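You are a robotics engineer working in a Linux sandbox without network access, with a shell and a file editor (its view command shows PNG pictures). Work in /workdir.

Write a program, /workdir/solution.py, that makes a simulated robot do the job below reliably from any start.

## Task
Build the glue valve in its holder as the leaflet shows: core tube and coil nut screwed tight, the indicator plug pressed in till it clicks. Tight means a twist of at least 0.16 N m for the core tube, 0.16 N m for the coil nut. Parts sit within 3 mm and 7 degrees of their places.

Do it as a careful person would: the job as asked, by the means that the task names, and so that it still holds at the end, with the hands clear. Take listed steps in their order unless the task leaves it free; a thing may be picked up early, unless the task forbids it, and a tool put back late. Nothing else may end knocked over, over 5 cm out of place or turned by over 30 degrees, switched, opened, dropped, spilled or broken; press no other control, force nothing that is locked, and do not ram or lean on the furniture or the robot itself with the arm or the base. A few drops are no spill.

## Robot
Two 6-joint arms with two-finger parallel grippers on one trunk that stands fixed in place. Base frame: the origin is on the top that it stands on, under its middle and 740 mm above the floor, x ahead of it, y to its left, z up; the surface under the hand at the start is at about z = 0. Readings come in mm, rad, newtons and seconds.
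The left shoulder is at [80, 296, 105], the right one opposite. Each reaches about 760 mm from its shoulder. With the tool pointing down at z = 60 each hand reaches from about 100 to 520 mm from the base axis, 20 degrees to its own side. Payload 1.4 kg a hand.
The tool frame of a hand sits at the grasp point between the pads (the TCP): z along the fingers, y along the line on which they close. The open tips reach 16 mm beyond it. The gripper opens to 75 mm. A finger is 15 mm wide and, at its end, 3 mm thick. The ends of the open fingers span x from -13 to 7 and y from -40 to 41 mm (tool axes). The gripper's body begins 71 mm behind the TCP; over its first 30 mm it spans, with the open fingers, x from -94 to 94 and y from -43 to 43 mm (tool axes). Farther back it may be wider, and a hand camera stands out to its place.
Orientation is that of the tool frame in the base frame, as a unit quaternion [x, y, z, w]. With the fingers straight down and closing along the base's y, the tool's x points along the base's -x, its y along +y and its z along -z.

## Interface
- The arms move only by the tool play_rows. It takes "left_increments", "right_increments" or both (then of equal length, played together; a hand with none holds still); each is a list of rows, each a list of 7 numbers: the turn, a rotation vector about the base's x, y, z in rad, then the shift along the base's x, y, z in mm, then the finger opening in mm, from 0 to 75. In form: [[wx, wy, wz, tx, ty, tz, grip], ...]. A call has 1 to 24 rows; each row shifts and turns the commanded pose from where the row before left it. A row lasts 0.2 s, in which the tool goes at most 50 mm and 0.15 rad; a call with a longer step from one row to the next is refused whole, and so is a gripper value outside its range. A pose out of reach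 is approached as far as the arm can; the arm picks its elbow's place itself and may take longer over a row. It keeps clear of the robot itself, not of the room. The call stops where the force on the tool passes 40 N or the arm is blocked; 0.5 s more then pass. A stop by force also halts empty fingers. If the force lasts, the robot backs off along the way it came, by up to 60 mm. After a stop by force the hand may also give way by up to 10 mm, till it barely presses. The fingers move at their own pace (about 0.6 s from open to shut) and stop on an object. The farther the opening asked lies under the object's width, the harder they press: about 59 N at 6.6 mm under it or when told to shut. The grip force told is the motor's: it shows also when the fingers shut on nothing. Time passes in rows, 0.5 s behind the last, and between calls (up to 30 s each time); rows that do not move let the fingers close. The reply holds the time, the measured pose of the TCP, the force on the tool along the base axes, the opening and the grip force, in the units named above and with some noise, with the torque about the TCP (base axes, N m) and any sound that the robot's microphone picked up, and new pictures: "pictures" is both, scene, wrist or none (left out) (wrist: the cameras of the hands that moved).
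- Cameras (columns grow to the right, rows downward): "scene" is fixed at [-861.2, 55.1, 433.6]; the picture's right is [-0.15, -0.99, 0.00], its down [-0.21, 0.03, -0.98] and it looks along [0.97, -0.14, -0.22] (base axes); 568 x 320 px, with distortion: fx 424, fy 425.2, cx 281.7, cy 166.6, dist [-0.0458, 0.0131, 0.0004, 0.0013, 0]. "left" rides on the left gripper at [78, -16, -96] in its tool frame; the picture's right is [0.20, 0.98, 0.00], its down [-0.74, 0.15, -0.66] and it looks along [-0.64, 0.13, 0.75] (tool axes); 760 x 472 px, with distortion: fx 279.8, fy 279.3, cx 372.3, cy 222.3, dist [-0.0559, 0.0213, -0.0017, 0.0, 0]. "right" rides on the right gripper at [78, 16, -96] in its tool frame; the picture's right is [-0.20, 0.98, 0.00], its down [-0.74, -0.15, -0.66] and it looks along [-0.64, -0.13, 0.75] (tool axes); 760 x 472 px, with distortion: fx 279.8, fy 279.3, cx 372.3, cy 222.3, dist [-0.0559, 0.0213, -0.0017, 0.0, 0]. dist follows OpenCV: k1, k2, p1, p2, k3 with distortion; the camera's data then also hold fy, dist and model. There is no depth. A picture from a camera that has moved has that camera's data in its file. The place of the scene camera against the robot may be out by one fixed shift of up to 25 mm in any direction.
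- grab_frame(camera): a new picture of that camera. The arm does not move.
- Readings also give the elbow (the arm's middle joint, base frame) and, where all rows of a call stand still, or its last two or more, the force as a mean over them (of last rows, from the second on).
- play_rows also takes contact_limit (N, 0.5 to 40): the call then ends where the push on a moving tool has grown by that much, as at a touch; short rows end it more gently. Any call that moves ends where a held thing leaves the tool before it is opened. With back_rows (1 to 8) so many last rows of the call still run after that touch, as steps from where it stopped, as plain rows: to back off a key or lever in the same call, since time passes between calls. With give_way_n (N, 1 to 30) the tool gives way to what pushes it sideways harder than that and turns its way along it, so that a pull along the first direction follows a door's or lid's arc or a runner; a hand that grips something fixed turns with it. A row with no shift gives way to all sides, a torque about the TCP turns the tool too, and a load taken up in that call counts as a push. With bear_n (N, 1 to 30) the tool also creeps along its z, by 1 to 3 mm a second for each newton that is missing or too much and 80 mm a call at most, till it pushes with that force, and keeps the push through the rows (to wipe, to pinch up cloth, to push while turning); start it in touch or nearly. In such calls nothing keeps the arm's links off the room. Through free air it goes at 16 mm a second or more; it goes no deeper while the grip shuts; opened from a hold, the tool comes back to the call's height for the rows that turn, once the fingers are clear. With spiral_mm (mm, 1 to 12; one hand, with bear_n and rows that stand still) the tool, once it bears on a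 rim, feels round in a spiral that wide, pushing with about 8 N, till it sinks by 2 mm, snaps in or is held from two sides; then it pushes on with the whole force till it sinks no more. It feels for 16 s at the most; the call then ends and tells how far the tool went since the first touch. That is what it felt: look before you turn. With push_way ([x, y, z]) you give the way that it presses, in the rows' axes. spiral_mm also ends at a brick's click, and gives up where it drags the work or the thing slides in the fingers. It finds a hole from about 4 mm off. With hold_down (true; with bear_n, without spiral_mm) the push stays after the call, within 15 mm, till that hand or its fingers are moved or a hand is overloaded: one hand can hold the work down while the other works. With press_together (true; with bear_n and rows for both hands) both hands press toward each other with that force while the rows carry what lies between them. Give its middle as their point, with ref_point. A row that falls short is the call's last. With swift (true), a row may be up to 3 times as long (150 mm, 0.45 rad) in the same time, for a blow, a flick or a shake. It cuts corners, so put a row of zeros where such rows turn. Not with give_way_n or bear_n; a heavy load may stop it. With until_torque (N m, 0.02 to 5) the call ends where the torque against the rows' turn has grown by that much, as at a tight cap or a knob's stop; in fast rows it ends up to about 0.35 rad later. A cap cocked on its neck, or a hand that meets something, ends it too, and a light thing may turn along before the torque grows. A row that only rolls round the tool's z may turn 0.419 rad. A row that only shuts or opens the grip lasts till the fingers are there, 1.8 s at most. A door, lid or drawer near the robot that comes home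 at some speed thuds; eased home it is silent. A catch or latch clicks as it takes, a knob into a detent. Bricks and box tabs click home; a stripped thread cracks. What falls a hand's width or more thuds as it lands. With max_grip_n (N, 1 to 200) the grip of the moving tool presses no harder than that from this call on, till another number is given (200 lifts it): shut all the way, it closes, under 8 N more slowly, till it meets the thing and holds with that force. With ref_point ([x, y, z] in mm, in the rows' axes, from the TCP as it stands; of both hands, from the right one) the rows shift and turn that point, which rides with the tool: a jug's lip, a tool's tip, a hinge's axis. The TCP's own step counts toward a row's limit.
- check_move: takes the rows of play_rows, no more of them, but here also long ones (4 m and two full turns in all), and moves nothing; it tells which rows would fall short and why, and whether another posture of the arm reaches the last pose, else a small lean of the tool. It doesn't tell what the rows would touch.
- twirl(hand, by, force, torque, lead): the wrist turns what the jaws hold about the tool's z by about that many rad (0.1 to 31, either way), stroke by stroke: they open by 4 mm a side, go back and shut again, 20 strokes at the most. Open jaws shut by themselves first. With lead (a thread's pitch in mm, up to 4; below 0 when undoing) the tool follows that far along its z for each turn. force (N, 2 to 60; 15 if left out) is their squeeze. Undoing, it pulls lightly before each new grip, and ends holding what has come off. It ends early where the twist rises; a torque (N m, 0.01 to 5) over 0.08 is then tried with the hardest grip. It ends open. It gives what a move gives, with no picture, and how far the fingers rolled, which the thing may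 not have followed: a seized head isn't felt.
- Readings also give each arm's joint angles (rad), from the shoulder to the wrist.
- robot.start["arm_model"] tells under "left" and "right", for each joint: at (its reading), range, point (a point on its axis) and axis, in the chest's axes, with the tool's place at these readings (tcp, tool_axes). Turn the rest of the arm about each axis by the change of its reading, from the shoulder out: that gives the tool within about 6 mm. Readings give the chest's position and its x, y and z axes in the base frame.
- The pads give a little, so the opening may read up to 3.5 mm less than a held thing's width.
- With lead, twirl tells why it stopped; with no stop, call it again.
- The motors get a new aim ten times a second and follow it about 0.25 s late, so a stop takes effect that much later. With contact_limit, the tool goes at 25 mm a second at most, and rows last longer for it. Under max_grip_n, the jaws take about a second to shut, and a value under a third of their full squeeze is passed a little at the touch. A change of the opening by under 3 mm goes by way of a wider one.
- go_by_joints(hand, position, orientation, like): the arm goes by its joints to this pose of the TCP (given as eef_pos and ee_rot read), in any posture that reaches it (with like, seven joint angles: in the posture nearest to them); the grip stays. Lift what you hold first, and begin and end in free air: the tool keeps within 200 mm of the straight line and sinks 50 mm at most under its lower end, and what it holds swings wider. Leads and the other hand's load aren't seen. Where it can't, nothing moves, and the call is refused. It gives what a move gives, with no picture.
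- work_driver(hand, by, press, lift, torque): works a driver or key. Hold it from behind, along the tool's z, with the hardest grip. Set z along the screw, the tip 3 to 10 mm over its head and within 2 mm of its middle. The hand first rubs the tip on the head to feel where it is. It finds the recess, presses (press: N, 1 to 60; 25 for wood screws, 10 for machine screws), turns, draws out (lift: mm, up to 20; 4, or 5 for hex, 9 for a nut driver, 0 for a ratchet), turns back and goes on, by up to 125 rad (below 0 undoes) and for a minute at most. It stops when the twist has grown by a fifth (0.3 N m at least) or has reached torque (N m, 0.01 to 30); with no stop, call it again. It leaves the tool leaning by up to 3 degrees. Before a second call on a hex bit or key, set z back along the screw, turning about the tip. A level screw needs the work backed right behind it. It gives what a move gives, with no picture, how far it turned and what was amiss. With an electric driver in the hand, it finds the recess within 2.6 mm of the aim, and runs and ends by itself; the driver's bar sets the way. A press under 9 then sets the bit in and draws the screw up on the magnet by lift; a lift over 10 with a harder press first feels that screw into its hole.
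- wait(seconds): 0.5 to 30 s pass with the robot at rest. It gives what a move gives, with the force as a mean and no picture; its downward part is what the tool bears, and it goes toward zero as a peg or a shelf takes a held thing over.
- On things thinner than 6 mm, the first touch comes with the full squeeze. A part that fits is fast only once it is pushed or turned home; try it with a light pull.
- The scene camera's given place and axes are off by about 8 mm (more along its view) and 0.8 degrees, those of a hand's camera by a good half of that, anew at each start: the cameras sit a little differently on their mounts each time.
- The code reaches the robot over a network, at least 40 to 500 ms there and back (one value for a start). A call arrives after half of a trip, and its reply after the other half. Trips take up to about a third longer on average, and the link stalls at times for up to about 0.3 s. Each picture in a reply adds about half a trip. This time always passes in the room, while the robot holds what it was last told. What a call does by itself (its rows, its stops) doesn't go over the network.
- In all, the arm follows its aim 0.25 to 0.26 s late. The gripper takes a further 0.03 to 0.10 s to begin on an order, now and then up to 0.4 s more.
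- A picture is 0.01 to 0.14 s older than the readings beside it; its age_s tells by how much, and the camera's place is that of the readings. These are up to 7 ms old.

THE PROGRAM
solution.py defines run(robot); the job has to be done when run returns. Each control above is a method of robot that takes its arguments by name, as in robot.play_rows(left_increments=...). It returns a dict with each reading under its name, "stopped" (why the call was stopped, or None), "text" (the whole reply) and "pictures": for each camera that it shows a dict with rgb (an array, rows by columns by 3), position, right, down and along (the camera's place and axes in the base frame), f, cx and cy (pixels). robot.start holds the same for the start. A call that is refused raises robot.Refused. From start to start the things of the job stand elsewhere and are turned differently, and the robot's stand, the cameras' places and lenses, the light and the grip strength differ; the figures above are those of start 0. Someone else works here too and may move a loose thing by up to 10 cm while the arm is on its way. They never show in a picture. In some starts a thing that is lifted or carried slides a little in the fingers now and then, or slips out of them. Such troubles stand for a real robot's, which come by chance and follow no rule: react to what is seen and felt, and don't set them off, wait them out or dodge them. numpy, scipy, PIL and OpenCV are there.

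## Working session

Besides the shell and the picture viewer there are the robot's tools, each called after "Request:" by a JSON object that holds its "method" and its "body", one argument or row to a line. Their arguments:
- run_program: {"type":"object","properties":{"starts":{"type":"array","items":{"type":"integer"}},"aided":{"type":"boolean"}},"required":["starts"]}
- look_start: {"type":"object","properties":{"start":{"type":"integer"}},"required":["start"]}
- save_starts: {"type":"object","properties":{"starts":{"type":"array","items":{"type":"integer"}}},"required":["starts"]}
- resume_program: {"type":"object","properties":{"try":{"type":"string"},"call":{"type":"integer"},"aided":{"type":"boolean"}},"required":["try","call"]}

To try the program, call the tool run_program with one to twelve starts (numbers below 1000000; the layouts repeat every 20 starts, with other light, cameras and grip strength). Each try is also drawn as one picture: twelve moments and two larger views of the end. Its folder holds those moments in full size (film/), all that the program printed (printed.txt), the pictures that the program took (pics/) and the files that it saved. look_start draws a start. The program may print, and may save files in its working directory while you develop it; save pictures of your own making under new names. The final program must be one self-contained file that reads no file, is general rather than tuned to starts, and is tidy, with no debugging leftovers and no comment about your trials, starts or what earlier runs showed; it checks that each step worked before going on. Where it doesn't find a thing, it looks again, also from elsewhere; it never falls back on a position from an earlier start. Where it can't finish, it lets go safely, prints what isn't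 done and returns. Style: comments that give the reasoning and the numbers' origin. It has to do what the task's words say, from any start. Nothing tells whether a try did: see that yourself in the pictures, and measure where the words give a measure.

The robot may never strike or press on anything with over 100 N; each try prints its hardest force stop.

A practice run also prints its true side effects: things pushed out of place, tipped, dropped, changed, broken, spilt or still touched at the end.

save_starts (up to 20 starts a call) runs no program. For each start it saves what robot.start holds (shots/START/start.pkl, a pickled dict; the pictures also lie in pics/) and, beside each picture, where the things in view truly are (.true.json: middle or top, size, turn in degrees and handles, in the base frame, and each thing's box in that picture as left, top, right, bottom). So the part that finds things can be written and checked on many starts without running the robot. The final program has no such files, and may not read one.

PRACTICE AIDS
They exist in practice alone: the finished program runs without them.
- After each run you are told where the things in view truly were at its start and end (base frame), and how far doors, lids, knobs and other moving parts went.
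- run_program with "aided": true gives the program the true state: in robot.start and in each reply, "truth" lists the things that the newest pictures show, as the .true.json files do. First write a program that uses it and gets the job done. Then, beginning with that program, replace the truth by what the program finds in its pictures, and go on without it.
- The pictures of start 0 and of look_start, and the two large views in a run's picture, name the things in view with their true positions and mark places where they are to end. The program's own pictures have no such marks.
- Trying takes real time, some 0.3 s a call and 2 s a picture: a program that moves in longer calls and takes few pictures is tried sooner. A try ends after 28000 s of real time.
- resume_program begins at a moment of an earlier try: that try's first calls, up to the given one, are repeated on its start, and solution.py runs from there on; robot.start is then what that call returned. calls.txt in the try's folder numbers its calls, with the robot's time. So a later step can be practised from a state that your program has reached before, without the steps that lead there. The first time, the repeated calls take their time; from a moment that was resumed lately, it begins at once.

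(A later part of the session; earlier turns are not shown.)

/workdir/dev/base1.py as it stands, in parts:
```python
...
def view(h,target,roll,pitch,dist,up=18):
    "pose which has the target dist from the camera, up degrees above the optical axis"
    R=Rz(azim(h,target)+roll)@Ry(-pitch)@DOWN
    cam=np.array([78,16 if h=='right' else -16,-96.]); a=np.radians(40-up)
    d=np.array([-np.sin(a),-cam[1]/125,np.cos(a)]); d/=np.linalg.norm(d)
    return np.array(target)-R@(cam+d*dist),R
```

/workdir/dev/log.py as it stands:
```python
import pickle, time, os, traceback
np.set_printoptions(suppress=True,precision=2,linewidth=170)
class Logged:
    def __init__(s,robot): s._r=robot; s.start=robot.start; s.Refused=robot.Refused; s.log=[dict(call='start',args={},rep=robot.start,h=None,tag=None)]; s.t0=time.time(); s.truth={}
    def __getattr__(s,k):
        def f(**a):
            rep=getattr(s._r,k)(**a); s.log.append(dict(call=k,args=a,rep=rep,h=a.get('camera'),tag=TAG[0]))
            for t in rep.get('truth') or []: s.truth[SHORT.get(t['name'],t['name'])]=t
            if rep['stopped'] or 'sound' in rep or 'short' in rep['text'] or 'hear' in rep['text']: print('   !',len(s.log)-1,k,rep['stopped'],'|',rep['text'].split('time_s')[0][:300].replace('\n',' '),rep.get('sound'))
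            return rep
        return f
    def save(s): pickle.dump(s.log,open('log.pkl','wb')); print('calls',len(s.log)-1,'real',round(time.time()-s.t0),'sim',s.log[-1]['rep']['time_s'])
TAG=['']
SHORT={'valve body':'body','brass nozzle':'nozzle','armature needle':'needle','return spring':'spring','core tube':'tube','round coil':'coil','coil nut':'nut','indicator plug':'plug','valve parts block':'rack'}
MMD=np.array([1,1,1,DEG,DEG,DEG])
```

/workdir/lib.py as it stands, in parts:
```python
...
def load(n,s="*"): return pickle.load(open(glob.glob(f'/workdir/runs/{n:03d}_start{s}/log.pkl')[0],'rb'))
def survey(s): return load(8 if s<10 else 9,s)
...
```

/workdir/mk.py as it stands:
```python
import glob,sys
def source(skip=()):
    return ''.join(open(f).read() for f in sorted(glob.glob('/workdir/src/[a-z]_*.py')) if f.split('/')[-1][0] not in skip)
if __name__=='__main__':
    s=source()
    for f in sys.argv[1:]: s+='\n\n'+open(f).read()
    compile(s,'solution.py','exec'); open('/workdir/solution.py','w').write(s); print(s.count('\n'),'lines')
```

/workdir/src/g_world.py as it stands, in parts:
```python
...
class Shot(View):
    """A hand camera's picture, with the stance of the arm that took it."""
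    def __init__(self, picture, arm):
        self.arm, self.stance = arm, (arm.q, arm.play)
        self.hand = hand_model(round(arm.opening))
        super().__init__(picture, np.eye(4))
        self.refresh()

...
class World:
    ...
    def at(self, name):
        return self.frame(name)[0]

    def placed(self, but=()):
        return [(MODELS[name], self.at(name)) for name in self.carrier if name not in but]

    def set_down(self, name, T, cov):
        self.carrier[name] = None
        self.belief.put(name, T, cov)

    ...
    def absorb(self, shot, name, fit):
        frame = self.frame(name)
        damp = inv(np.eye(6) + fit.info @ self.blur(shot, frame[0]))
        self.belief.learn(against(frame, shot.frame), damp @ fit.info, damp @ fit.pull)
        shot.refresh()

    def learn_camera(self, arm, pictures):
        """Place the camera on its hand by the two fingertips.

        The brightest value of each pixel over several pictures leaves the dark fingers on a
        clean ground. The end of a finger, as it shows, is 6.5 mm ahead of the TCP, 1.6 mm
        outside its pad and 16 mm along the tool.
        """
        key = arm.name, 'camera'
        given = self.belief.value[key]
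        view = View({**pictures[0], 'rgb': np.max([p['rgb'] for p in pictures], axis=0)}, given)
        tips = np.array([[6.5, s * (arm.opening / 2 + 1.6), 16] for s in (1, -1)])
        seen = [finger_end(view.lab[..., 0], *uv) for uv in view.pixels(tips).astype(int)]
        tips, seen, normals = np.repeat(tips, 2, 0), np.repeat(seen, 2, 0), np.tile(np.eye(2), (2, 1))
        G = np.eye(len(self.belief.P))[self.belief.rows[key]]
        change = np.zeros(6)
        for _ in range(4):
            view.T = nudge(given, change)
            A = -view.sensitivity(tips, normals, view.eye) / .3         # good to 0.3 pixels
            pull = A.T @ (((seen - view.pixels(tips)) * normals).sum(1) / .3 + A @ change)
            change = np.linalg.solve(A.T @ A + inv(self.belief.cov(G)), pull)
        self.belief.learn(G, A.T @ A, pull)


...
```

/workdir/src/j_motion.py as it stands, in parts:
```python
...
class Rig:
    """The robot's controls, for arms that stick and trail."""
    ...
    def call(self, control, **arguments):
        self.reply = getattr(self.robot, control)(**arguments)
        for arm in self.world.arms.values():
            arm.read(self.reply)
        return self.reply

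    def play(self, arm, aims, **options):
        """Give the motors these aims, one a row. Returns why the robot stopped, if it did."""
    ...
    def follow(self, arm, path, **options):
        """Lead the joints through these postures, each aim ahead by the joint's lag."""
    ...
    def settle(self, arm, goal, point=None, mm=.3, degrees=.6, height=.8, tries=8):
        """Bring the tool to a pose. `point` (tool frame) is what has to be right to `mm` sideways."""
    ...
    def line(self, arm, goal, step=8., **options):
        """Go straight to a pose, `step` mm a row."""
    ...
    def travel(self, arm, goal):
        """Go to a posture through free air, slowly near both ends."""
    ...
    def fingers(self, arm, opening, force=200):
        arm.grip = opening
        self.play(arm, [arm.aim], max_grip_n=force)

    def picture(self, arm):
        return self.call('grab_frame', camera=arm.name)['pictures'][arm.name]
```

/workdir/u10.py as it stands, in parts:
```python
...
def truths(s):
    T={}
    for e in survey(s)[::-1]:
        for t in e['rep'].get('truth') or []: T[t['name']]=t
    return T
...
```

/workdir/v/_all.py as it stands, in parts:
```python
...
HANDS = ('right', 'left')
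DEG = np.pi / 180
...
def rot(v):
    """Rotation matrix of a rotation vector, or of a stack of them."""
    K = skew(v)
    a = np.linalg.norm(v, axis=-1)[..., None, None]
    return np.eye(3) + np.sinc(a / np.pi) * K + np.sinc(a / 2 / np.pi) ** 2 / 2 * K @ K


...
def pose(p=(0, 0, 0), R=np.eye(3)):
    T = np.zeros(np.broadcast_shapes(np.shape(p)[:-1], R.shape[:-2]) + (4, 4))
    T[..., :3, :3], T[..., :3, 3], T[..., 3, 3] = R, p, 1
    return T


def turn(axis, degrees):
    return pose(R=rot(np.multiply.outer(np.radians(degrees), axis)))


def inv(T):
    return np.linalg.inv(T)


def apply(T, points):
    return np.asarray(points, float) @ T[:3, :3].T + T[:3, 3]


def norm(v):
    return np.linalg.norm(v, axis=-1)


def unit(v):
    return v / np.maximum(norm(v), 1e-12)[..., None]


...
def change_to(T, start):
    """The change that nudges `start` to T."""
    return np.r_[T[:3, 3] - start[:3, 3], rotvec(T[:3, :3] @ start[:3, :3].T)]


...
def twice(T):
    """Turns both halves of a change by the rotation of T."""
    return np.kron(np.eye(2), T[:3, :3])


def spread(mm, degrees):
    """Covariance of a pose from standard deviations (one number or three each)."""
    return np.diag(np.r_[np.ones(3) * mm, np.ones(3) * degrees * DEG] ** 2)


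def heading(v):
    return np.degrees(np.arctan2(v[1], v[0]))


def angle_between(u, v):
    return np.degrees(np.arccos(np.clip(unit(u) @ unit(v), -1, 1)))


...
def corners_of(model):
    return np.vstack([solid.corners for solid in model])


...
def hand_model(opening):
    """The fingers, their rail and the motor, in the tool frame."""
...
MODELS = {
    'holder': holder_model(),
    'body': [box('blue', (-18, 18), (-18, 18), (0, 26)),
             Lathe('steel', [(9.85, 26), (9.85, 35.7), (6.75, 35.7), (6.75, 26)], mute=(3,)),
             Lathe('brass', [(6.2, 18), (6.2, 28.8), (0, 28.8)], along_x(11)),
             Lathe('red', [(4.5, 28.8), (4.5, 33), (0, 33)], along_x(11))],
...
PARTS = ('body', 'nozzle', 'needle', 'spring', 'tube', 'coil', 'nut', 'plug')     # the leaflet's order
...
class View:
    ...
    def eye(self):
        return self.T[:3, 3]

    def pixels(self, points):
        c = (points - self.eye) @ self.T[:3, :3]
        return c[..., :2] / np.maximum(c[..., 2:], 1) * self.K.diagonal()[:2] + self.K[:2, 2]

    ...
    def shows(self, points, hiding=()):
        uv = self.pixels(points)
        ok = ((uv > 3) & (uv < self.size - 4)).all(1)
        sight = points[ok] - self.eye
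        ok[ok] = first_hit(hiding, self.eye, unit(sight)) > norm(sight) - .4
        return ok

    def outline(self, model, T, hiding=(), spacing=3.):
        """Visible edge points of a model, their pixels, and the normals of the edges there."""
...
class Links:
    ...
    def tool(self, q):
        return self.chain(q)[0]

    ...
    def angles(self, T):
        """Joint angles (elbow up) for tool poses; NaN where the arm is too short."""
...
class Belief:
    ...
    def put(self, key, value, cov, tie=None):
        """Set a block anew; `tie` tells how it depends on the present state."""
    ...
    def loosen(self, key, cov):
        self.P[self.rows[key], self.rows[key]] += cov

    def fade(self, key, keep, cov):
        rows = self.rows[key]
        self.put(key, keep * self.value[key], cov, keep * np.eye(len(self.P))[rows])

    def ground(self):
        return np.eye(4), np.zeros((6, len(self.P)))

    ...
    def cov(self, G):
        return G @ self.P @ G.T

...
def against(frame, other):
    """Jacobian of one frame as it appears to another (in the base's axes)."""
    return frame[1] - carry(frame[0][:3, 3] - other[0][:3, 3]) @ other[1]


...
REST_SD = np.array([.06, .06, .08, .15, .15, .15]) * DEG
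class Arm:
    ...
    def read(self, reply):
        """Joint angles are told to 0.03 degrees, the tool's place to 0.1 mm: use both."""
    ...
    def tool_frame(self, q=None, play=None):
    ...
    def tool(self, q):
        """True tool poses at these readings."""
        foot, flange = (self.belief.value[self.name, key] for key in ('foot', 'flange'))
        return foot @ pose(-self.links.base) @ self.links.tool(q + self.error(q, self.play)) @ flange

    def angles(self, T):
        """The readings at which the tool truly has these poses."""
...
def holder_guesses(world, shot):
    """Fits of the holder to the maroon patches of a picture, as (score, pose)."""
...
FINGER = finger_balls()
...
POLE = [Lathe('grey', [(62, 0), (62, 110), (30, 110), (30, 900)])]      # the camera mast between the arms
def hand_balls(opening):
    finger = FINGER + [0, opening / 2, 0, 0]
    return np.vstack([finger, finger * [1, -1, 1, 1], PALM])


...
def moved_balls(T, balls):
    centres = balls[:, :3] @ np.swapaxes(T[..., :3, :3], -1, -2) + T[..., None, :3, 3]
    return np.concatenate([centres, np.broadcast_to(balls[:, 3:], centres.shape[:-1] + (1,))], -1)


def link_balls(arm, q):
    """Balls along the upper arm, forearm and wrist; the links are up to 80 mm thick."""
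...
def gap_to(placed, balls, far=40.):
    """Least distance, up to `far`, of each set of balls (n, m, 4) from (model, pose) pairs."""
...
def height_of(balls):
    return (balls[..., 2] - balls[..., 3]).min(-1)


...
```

View /workdir/v/a.png

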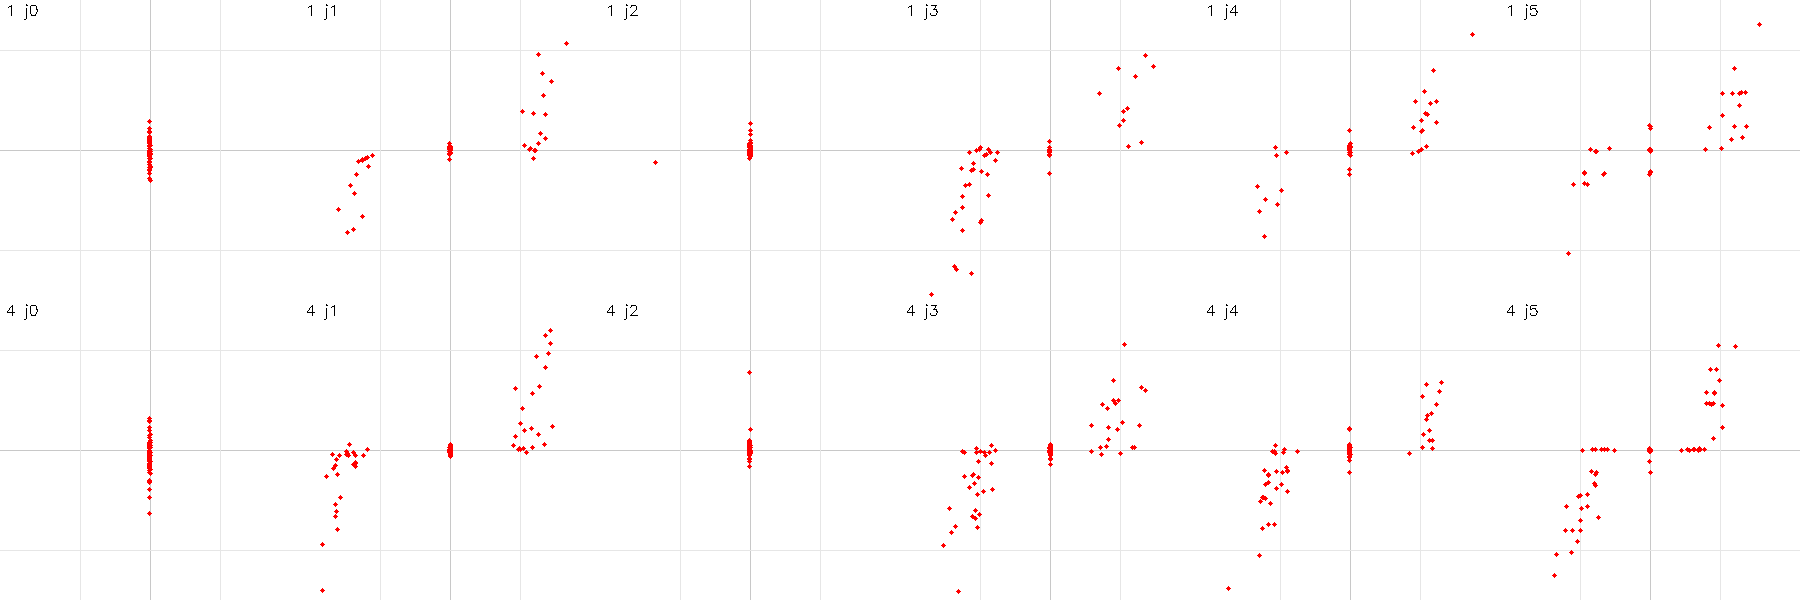

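```bash
cd /workdir
python3 - <<'EOF'
s=open('src/j_motion.py').read()
s=s.replace("""        return self.call('grab_frame', camera=arm.name)['pictures'][arm.name]
""","""        self.play(arm, [arm.aim], pictures='wrist')
        return self.reply['pictures'][arm.name]

    def look(self, arm):
        \"\"\"Take a picture and correct the poses of all that it shows.\"\"\"
        shot = Shot(self.picture(arm), arm)
        self.world.track(shot)
        return shot
""")
open('src/j_motion.py','w').write(s)
s=open('src/g_world.py').read()
s=s.replace("""    def learn_camera(self""","""    def track(self, shot, names=None):
        \"\"\"Fit the known things, the surest first. Leaves each one's quality in shot.seen.\"\"\"
        doubt = {name: self.belief.cov(against(self.frame(name), shot.frame))[:3, :3].trace() for name in self.carrier}
        for name in sorted(names or doubt, key=lambda name: (name != 'holder', doubt[name])):
            if name == 'leaflet' or name != 'holder' and norm(self.at(name)[:3, 3] - shot.eye) > 380:
                continue
            fit = self.fit(shot, name)
            if fit.count >= 20:
                shot.seen[name] = fit
                if fit.quality > .35 and fit.surprise < 5:
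                    self.absorb(shot, name, fit)

    def attach(self, name, arm):
        \"\"\"From now on a thing goes with this arm's tool, or (None) stays on the bench.\"\"\"
        frame, parent = self.frame(name), arm.tool_frame() if arm else self.belief.ground()
        self.belief.put(name, inv(parent[0]) @ frame[0], np.zeros((6, 6)), twice(parent[0]).T @ against(frame, parent))
        self.carrier[name] = arm

    def learn_camera(self""")
s=s.replace("        self.hand = hand_model(round(arm.opening))\n","        self.hand, self.seen = hand_model(round(arm.opening)), {}\n")
open('src/g_world.py','w').write(s)
EOF
cat > src/k_plan.py <<'EOF'


# ---------------------------------------------------------------- where parts go, and how to hold them

class Step:
    """How a part goes in. Heights are those of its origin over the bench, on the holder's axis.

    clear: it passes over what is built so far. entry: the close fit begins. release: the fingers
    let go. seat: it ends. grips: (height of the pads on it, its width there, directions).
    """

    def __init__(self, clear, entry, release, seat, grips, yaws=None, squeeze=30):
        self.clear, self.entry, self.release, self.seat = clear, entry, release, seat
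        self.grips, self.yaws, self.squeeze = grips, yaws, squeeze


ANY = range(0, 360, 10)
STEPS = {
    'body': Step(40, 35.8, 24.5, 24.5, [(21, 36, (0, 180))], yaws=(0,)),
    'nozzle': Step(66, 39.7, 34.5, 10, [(33.5, 13, ANY)], squeeze=20),
    'needle': Step(66, 45.7, 36, 32.5, [(34, 12.6, ANY)]),
    'spring': Step(86, 80.5, 73, 72.5, [(15, 12, ANY)], squeeze=8),
    'tube': Step(96, 60.5, 57, 50.5, [(25, 17.8, ANY)]),
    'coil': Step(121, 100.5, 65.5, 65.5, [(13, 36, (0, 20, 40, 140, 160, 180, 200, 220, 320, 340))], yaws=(180,)),
    'nut': Step(121, 115.5, 113, 101.5, [(11, 27, ANY)]),
    'plug': Step(106, 91.5, 82.5, 82.5, [(22, 18, (0, 180))], yaws=(0, 180)),
}
PAD = np.array([2.3, 0, 10])        # the middle of a pad's end, in the tool frame
SOCKET = 32.8                       # from the coil's axis to the middle of its socket


def lifted(T, heights):
    """Poses (..., 4, 4) raised by each of some heights: (..., n, 4, 4)."""
    return pose(np.outer(heights, Z)) @ T[..., None, :, :]


def grasp_poses(height, directions, leans):
    """Tool poses in a part's frame: (direction, lean, 4, 4). The pads stay parallel to its axis."""
    return pose(height * Z) @ turn(Z, directions)[:, None] @ turn(Y, 180 - np.array(leans)) @ pose(-PAD)


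class Planner:
    LEANS = np.arange(-60, 61, 7.5)

    def __init__(self, rig):
        self.rig, self.world = rig, rig.world

    def place_of(self, name, height, yaw=0):
        aside = -SOCKET if name == 'plug' else 0
        return self.world.at('holder') @ pose((aside, 0, height)) @ turn(Z, yaw)

    def cost(self, arm, poses, opening, but):
        """How poorly an arm can run through each row of tool poses; infinite if it can't."""
        shape, poses = poses.shape[:-3], poses.reshape(-1, *poses.shape[-3:])
        q = arm.angles(poses)
        slack = np.minimum(arm.links.slack(q), np.nan_to_num(q[..., 2]) / DEG - 30).min(1)
        ok = (slack > 2.5) & (abs(np.diff(q, axis=1)).max((1, 2)) < 1)
        cost = np.full(len(poses), np.inf)
        if ok.any():
            things = self.world.placed(but) + [(POLE, np.eye(4))]
            balls = moved_balls(poses[ok], hand_balls(opening))
            tips, rest = np.split(balls, [2 * len(FINGER)], axis=2)
            rest = np.concatenate([rest, link_balls(arm, q[ok])[:, :, 3:]], 2)
            gap = np.minimum(gap_to(things, tips), height_of(tips) + 3).min(1)
            wide = np.minimum(gap_to(things, rest), height_of(rest)).min(1)
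            reach = norm(poses[ok, 0, :2, 3] - arm.links.base[:2])
            posture = (q[ok, 0, 4] / DEG / 40) ** 2 + (q[ok, 0, 5] / DEG / 90) ** 2 + (np.maximum(reach - 380, 0) / 100) ** 2
            with np.errstate(divide='ignore'):
                cost[ok] = posture + 3 / slack[ok] + 3 / np.maximum(gap - .8, 0) + 10 / np.maximum(wide - 6, 0)
        return cost.reshape(shape)

    def direct(self, name):
        """The best (cost, arm, grasp, yaw in the valve, width) that takes a part straight to its place."""
        step, T, best = STEPS[name], self.world.at(name), (np.inf,)
        for arm, (height, width, directions) in itertools.product(self.world.arms.values(), step.grips):
            grasps = grasp_poses(height, directions, self.LEANS)
            pick = self.cost(arm, lifted(T @ grasps, (0, 14, 30)), width + 16, [name])
            pick += (self.LEANS / 30) ** 2
            for yaw in step.yaws or (0,):
                low = self.place_of(name, step.release, yaw) @ grasps
                place = self.cost(arm, lifted(low, np.linspace(0, step.clear - step.release, 3)), width + 6, [name])
                total = pick + (place if step.yaws else place.min(0))
                d, k = np.unravel_index(total.argmin(), total.shape)
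                if total[d, k] < best[0]:
                    spin = yaw if step.yaws else directions[place[:, k].argmin()] - directions[d]
                    best = total[d, k], arm, grasps[d, k], spin, width
        return best
EOF
cat > dev/common.py <<'EOF'
def truth_pose(t):
    n=SHORT.get(t['name'],t['name']); c=np.array(t['centre']); R=turn(Z,t['yaw']+180*(n=='coil')); off={'body':7.3,'coil':13.5}.get(n,0)
    if t['tilt']>45: return pose(c)@R@turn(X,90)@pose((0,0,-t['size'][2]/2))
    return pose(c)@R@pose((-off,0,-t['size'][2]/2))
def draw(view,things,hiding=(),pad=14,size=420,text=None,gamma=.75,centre=None,mm=45):
    U=[view.outline(m,T,[t for j,t in enumerate(things) if j!=i]+list(hiding),2.5)[1] for i,(m,T) in enumerate(things)]
    c=view.pixels(centre); r=int(mm*280/norm(centre-view.eye)); k=size/(2*r); lo=c.astype(int)-r
    M=np.array([[k,0,(.5-lo[0])*k-.5],[0,k,(.5-lo[1])*k-.5]])
    im=cv2.warpAffine(np.ascontiguousarray(view.rgb[:,:,::-1]),M,(size,size),flags=cv2.INTER_CUBIC); im=(255*(im/255.)**gamma).astype(np.uint8)
    for uu,c in zip(U,[(0,255,0),(255,0,255),(0,255,255),(255,255,0),(0,0,255)]*4):
        for p in (uu-lo+.5)*k-.5:
            if 0<=min(p) and max(p)<size: cv2.circle(im,(int(round(p[0]*4)),int(round(p[1]*4))),3,c,-1,cv2.LINE_AA,2)
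    im=cv2.rotate(im,cv2.ROTATE_180)
    if text: cv2.putText(im,str(text),(3,15),0,.5,(0,0,0),3); cv2.putText(im,str(text),(3,15),0,.5,(255,255,255),1)
    return im
def show(g,shot,name,text=''):
    W=g.world; R=g.robot; n=len(R.log)-1+R.base; os.makedirs('o',exist_ok=True); c=apply(W.at(name),corners_of(MODELS[name]).mean(0))
    cv2.imwrite(f'o/{n:04d}.png',draw(shot,W.placed(),[shot.own_hand],centre=c,text=f'{n} {shot.arm.name[0]} {name} {text}'))
    f=shot.seen.get(name); sd=np.sqrt(W.belief.cov(against(W.frame(name),W.frame('holder'))).diagonal()[:3])
    print(n,text,name,{k:f'{v.quality:.2f}/{v.surprise:.1f}' for k,v in shot.seen.items() if k in(name,'holder') or v.quality<.35},'in holder',change_to(inv(W.at('holder'))@W.at(name),np.eye(4))[:3],'tilt',angle_between(W.at(name)[:3,2],Z).round(1),'sd',sd)
def checkpoint(g,tag):
    r,rep=g.robot,g.reply; g.robot=g.reply=None; n=len(r.log)-1+r.base
    pickle.dump((n,dict(g.__dict__)),open(f'ck_{tag}.pkl','wb')) if 0 else pickle.dump((n,g.world.belief.value,g.world.belief.P,{k:v and v.name for k,v in g.world.carrier.items()},{h:{k:v for k,v in a.__dict__.items() if k not in('belief','links')} for h,a in g.world.arms.items()},{k:v for k,v in g.world.__dict__.items() if k not in('belief','arms','carrier')}),open(f'ck_{tag}.pkl','wb'))
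    g.robot,g.reply=r,rep; print('CHECKPOINT',tag,n)
def restore(R,path):
    import glob
    first=pickle.load(open(glob.glob('/workdir/shots/%d/start.pkl'%(int(path.split('_start')[1].split('/')[0])))[0],'rb')) if 0 else None
    n,value,P,car,arms,rest=pickle.load(open(path,'rb')); st=R.start; R.start=pickle.load(open(os.path.dirname(path)+'/first.pkl','rb')); pickle.dump(R.start,open('first.pkl','wb')); g=Rig(R); R.start=st; R.base=n; W=g.world
    W.belief.value.update(value); W.belief.P=P; W.carrier={k:v and W.arms[v] for k,v in car.items()}; W.__dict__.update(rest)
    for h,d in arms.items(): W.arms[h].__dict__.update(d)
    return g
def stance(arm,az,r,z,pitch,roll=0):
    a=az*-np.sign(arm.links.base[1])
    return arm.angles(pose((*arm.links.base[:2],z))@turn(Z,a)@pose((r,0,0))@turn(Y,-pitch)@turn(Z,roll)@turn(Y,180))
def dev_survey(R):
    pickle.dump(R.start,open('first.pkl','wb')); g=Rig(R); W=g.world; shots=[]
    for arm in W.arms.values(): g.travel(arm,stance(arm,0,190,160,3))
    for arm in W.arms.values():
        P=[]
        for a in[(-10,190,165,3),(25,190,165,3),(60,190,165,3),(60,250,235,22),(25,250,235,22),(-10,250,235,22)]:
            g.travel(arm,stance(arm,*a)); P.append(g.picture(arm)); shots.append(Shot(P[-1],arm))
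        W.learn_camera(arm,P); g.travel(arm,stance(arm,0,190,160,3))
    G=[(*x[0],sh) for sh in shots if (x:=holder_guesses(W,sh))]; sc,fit,sh0=max(G,key=lambda g:g[0]); T=fit.T
    sight=T[:3,3]-sh0.eye; p=sh0.eye+sight*sh0.eye[2]/-sight[2]
    W.set_down('holder',pose(p)@turn(Z,heading(T[:,0])),spread((30,30,.05),(.05,.05,8)))
    order=[sh0]+sorted([x for x in shots if x is not sh0],key=lambda x:(x.arm is not sh0.arm,norm(x.eye-p)))
    for sh in order: W.belief.fade((sh.arm.name,'rest'),0,np.diag(REST_SD**2)); W.track(sh)
    for n,t in R.truth.items():
        if n in MODELS: W.set_down(n,truth_pose(t),spread((3,3,.2),(.3,.3,2)))
    for sh in order: W.belief.fade((sh.arm.name,'rest'),0,np.diag(REST_SD**2)); W.track(sh,[n for n in W.carrier if n!='holder']); print({k:round(v.quality,2) for k,v in sh.seen.items()}) if sh is sh0 else 0
    for h in HANDS: W.belief.fade((h,'rest'),0,np.diag(REST_SD**2))
    print('holder',W.at('holder')[:3,3],heading(W.at('holder')[:,0])); checkpoint(g,'survey'); return g
def truth(g,name):
    t=g.robot.truth.get(name); print('   truth',name,t and (t['centre'],t['yaw'],t['tilt'],t['foot_top_z']),'believed',g.world.at(name)[:3,3])
EOF
sed -i 's/s.truth={}$/s.truth={}; s.base=0/' dev/log.py
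cat > dev/steps.py <<'EOF'
def pick(g,name):
    W=g.world; P=Planner(g); plan=P.direct(name); print(name,'plan',plan[0],plan[1:] and (plan[1].name,plan[3],angle_between(plan[2][:3,2],-Z)))
    _,arm,G,spin,width=plan; step=STEPS[name]
    for a in W.arms.values():
        if a is not arm and norm(a.q-stance(a,0,190,160,3))>.1: g.travel(a,stance(a,0,190,160,3))
    arm.grip=min(75,width+30); g.travel(arm,arm.angles(pose(40*Z)@W.at(name)@G) if arm.links.slack(arm.angles(pose(40*Z)@W.at(name)@G))>1 else arm.angles(pose(30*Z)@W.at(name)@G))
    show(g,g.look(arm),name,'over'); arm.grip=width+16
    g.line(arm,pose(14*Z)@W.at(name)@G); show(g,g.look(arm),name,'near')
    g.line(arm,W.at(name)@G,4); g.settle(arm,W.at(name)@G,PAD,.7,1.5,1); show(g,g.look(arm),name,'round'); g.settle(arm,W.at(name)@G,PAD,.5,1.5,1)
    g.fingers(arm,0,step.squeeze); print('   opening',arm.opening,g.reply[arm.name+'_grasp_force']); W.attach(name,arm)
    H=W.belief.value[name]; axis=H[:3,2]; c=apply(inv(G),PAD*0); mid=apply(H,apply(G,PAD)); fix=pose(mid*[1,0,1],rot(np.cross(axis,unit(axis*[1,0,1]))))@pose(-mid)
    W.belief.value[name]=fix@H; W.belief.loosen(name,spread((.3,.3,.3),(.7,1.5,1.5)))
    show(g,g.look(arm),name,'shut'); g.line(arm,pose(30*Z)@arm.T,5); W.belief.loosen(name,spread(.2,(.3,1,.3))); show(g,g.look(arm),name,'up'); truth(g,name)
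    return arm,spin
def above(g,arm,name,spin):
    W=g.world; P=Planner(g); step=STEPS[name]; goal=lambda z:P.place_of(name,z,spin)@inv(W.belief.value[name])
    g.travel(arm,arm.angles(goal(step.clear))); W.belief.loosen(name,spread(.2,(.3,.7,.3))); show(g,g.look(arm),name,'clear')
    def hover():
        q=arm.angles(goal(step.entry)); r=norm(goal(0)[:2,3]-arm.links.base[:2])-20; return arm.tool(q-[0,3.5/r,0,0,0,0]),r
    tip=apply(W.belief.value[name],(0,0,{'nozzle':21,'needle':15}.get(name,0)))
    if step.clear-step.entry>8: g.settle(arm,goal(step.clear),tip,.8,1.5,2); g.line(arm,hover()[0],4)
    for k in range(4):
        n=len(g.robot.log); ok=g.settle(arm,hover()[0],tip,.25,.7); n=len(g.robot.log)-n; show(g,g.look(arm),name,f'hover {ok} {n}')
        if g.settle(arm,hover()[0],tip,.35,1,1.2,tries=0): break
    truth(g,name); return goal,hover()[1]
def lower(g,arm,name,goal,r):
    W=g.world; step=STEPS[name]; q=arm.q.copy(); z=lambda:W.at(name)[2,3]
    g.follow(arm,[q+[0,d/r,0,0,0,0] for d in np.arange(1,z()-step.entry+5,1.)]); show(g,g.look(arm),name,'in'); print('   z',z(),'lag',(arm.aim-arm.q)/DEG,g.reply[arm.name+'_force'])
    if z()<step.entry-2:
        g.line(arm,goal(step.release-(2 if step.release==step.seat else 0)),3); show(g,g.look(arm),name,'down'); print('   z',z(),'lag',(arm.aim-arm.q)/DEG,g.reply[arm.name+'_force'])
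    truth(g,name)
def let_go(g,arm,name):
    W=g.world; step=STEPS[name]; g.play(arm,[arm.q]); W.attach(name,None); g.fingers(arm,arm.opening+10); 
    g.follow(arm,[arm.q-[0,d/330,0,0,0,0] for d in range(3,36,3)])
    yaw=heading((inv(W.at('holder'))@W.at(name))[:,0]); W.belief.put(name,Planner(g).place_of(name,step.seat,yaw),spread((.4,.4,2),(.5,.5,2)),W.frame('holder')[1]); show(g,g.look(arm),name,'left'); truth(g,name)
EOF
cat > dev/e2.py <<'EOF'
def run(robot):
    R=Logged(robot)
    try:
        g=dev_survey(R)
        for name in ('body','nozzle'):
            arm,spin=pick(g,name); goal,r=above(g,arm,name,spin); lower(g,arm,name,goal,r); let_go(g,arm,name); checkpoint(g,name)
    except Exception: traceback.print_exc()
    R.save()
EOF
python3 mk.py dev/log.py dev/common.py dev/steps.py dev/e2.py
cat > u13.py <<'EOF'
from u10 import *
exec(open('dev/log.py').read()); exec(open('dev/common.py').read())
def scene(s):
    class F: start=survey(s)[0]['rep']
    g=Rig(F); W=g.world; W.set_down('holder',pose((*H[s][:2],0))@turn(Z,H[s][2]),spread(1,1))
    for n,t in truths(s).items():
        n=SHORT.get(n,n)
        if n in MODELS: W.set_down(n,truth_pose(t),spread(1,1))
    for a in W.arms.values(): a.q=stance(a,0,190,160,3)
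    return g
if __name__=='__main__':
  for s in range(20):
    g=scene(s); P=Planner(g); o=[]; t=time.time()
    for n in PARTS:
        p=P.direct(n); o.append(f'{n[:3]} '+(f'{p[0]:4.1f}{p[1].name[0]}{angle_between(p[2][:3,2],-Z):3.0f}' if len(p)>1 else '  ----  '))
        g.world.set_down(n,P.place_of(n,STEPS[n].seat,(STEPS[n].yaws or [0])[0]),spread(1,1))
    print(f'{s:2d}',' | '.join(o),round(time.time()-t))
EOF
python3 u13.py
```

```text
1220 lines
 0 bod  3.7r  0 | noz  4.2r  0 | nee   ----   | spr  3.3r  8 | tub  1.9r  8 | coi  7.3r 30 | nut  2.3r  8 | plu  3.8r  8 1
 1 bod  3.9r  0 | noz  4.2r  0 | nee 14.4l 52 | spr  5.0r 15 | tub  1.8r  8 | coi  2.5r  8 | nut  1.8r 15 | plu  4.4r  8 1
 2 bod  3.5l  0 | noz  4.1l  0 | nee   ----   | spr  3.4l  8 | tub  1.7l  8 | coi  4.0l 15 | nut  1.9l  8 | plu  3.7l  8 1
 3 bod  2.7r  0 | noz  4.9l  8 | nee 10.8l 52 | spr  3.6l  8 | tub  1.8r 15 | coi  2.1r 15 | nut  1.9r 15 | plu  2.8l 15 1
 4 bod  4.2l 15 | noz 13.8l 15 | nee 13.2l 52 | spr  5.9l 23 | tub  1.8r 15 | coi  2.7r  8 | nut  4.3r 15 | plu  4.6l 23 1
 5 bod  2.8l  0 | noz  4.7l  0 | nee   ----   | spr  3.3l  8 | tub  1.9l 15 | coi  2.4r 15 | nut  1.8l 15 | plu  3.2l  8 1
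 6 bod  3.6r  0 | noz  5.4r  8 | nee   ----   | spr  3.7r  8 | tub  1.7r  8 | coi  2.5r  8 | nut  3.4r  0 | plu  4.3r  8 1
 7 bod   ----   | noz  4.7l  8 | nee   ----   | spr  3.5l  8 | tub  1.9l 15 | coi  4.0r 15 | nut  3.6l 15 | plu  3.2l  8 1
 8 bod  3.7l  0 | noz  4.0l  0 | nee 11.3l 52 | spr  3.2l  0 | tub  1.7l  8 | coi  3.4l 15 | nut  1.9l  8 | plu  3.1l  8 1
 9 bod   ----   | noz  4.2r  0 | nee   ----   | spr  4.2r  8 | tub  1.7r  8 | coi  3.3r 15 | nut  1.8r 15 | plu  5.3r  8 1
10 bod  2.7l  0 | noz 36.0l 60 | nee 16.4l 60 | spr  3.5l  8 | tub  2.4r 15 | coi  4.4r 15 | nut  1.9l 15 | plu  3.6l  8 1
11 bod 13.8l 38 | noz  4.0r  0 | nee   ----   | spr  5.1r 15 | tub  1.7r  8 | coi  3.0r  8 | nut  1.7r  8 | plu  5.0r 15 1
12 bod  2.9r  0 | noz  4.0r  0 | nee 10.1l 52 | spr  3.5r  8 | tub  1.7r  8 | coi  2.4r  8 | nut  1.7r  8 | plu  2.5l 15 1
13 bod  3.6l  0 | noz  4.0l  0 | nee 10.6l 52 | spr  3.1l  0 | tub  3.3l 15 | coi  4.2l  0 | nut  4.4l 23 | plu  3.6l  8 1
14 bod  5.9r 15 | noz  9.2l  7 | nee 15.0l 52 | spr  5.7l 23 | tub  1.8r  8 | coi  3.9r  0 | nut  2.1r  8 | plu  3.9r 15 1
15 bod  3.8l  8 | noz  5.4l  7 | nee   ----   | spr  3.6l  8 | tub  2.4r 15 | coi  2.7l 15 | nut  3.7r 23 | plu  3.3l 15 1
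16 bod  5.7l 15 | noz  4.3l  0 | nee   ----   | spr  3.3l  8 | tub  2.0r 15 | coi  3.1r 15 | nut  2.3l 23 | plu  2.8l  8 1
17 bod  2.8r  0 | noz  6.5l  8 | nee 13.4r 52 | spr  3.6l  8 | tub  1.8r  8 | coi  2.0r 15 | nut  2.7l 15 | plu  3.1l  8 1
18 bod  4.2l  0 | noz  4.1l  0 | nee 14.6r 60 | spr  3.2l  0 | tub  1.7l  8 | coi   ----   | nut  1.7l  8 | plu  3.4l  8 1
19 bod  2.9l  0 | noz  5.0l  8 | nee 10.7l 60 | spr  3.9l  8 | tub  2.1l 15 | coi  2.7r 23 | nut  2.2l 15 | plu  3.6l 15 1
```

```bash
cd /workdir; ls; ls runs | tail -50; wc -l src/*.py dev/*.py; cat mk.py
```

```text
dev
ld.py
lib.py
mk.py
mont.py
pics
runs
shapes.py
shots
solution.py
src
start0
t1.py
t10.py
t11.py
t2.py
t3.py
t4.py
t5.py
t6.py
t7.py
t8.py
t9.py
tab.py
u1.py
u10.py
u11.py
u12.py
u13.py
u2.py
u3.py
u4.py
u5.py
u6.py
u7.py
u8.py
u9.py
v
002_start1
003_start1
004_start1
005_start1
006_start1
007_start1
008_start0
008_start1
008_start2
008_start3
008_start4
008_start5
008_start6
008_start7
008_start8
008_start9
009_start10
009_start11
009_start12
009_start13
009_start14
009_start15
009_start16
009_start17
009_start18
009_start19
010_start1
010_start4
   96 src/a_head.py
  110 src/b_solids.py
   70 src/c_models.py
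  125 src/d_view.py
   76 src/e_links.py
  141 src/f_belief.py
  143 src/g_world.py
   26 src/h_find.py
   62 src/i_room.py
  164 src/j_motion.py
   87 src/k_plan.py
   32 dev/base0.py
   67 dev/base1.py
   54 dev/common.py
   16 dev/e1.py
    8 dev/e2.py
  222 dev/geo.py
   33 dev/kin.py
   15 dev/log.py
   35 dev/steps.py
 1582 total
import glob,sys
def source(skip=()):
    return ''.join(open(f).read() for f in sorted(glob.glob('/workdir/src/[a-z]_*.py')) if f.split('/')[-1][0] not in skip)
if __name__=='__main__':
    s=source()
    for f in sys.argv[1:]: s+='\n\n'+open(f).read()
    compile(s,'solution.py','exec'); open('/workdir/solution.py','w').write(s); print(s.count('\n'),'lines')
```

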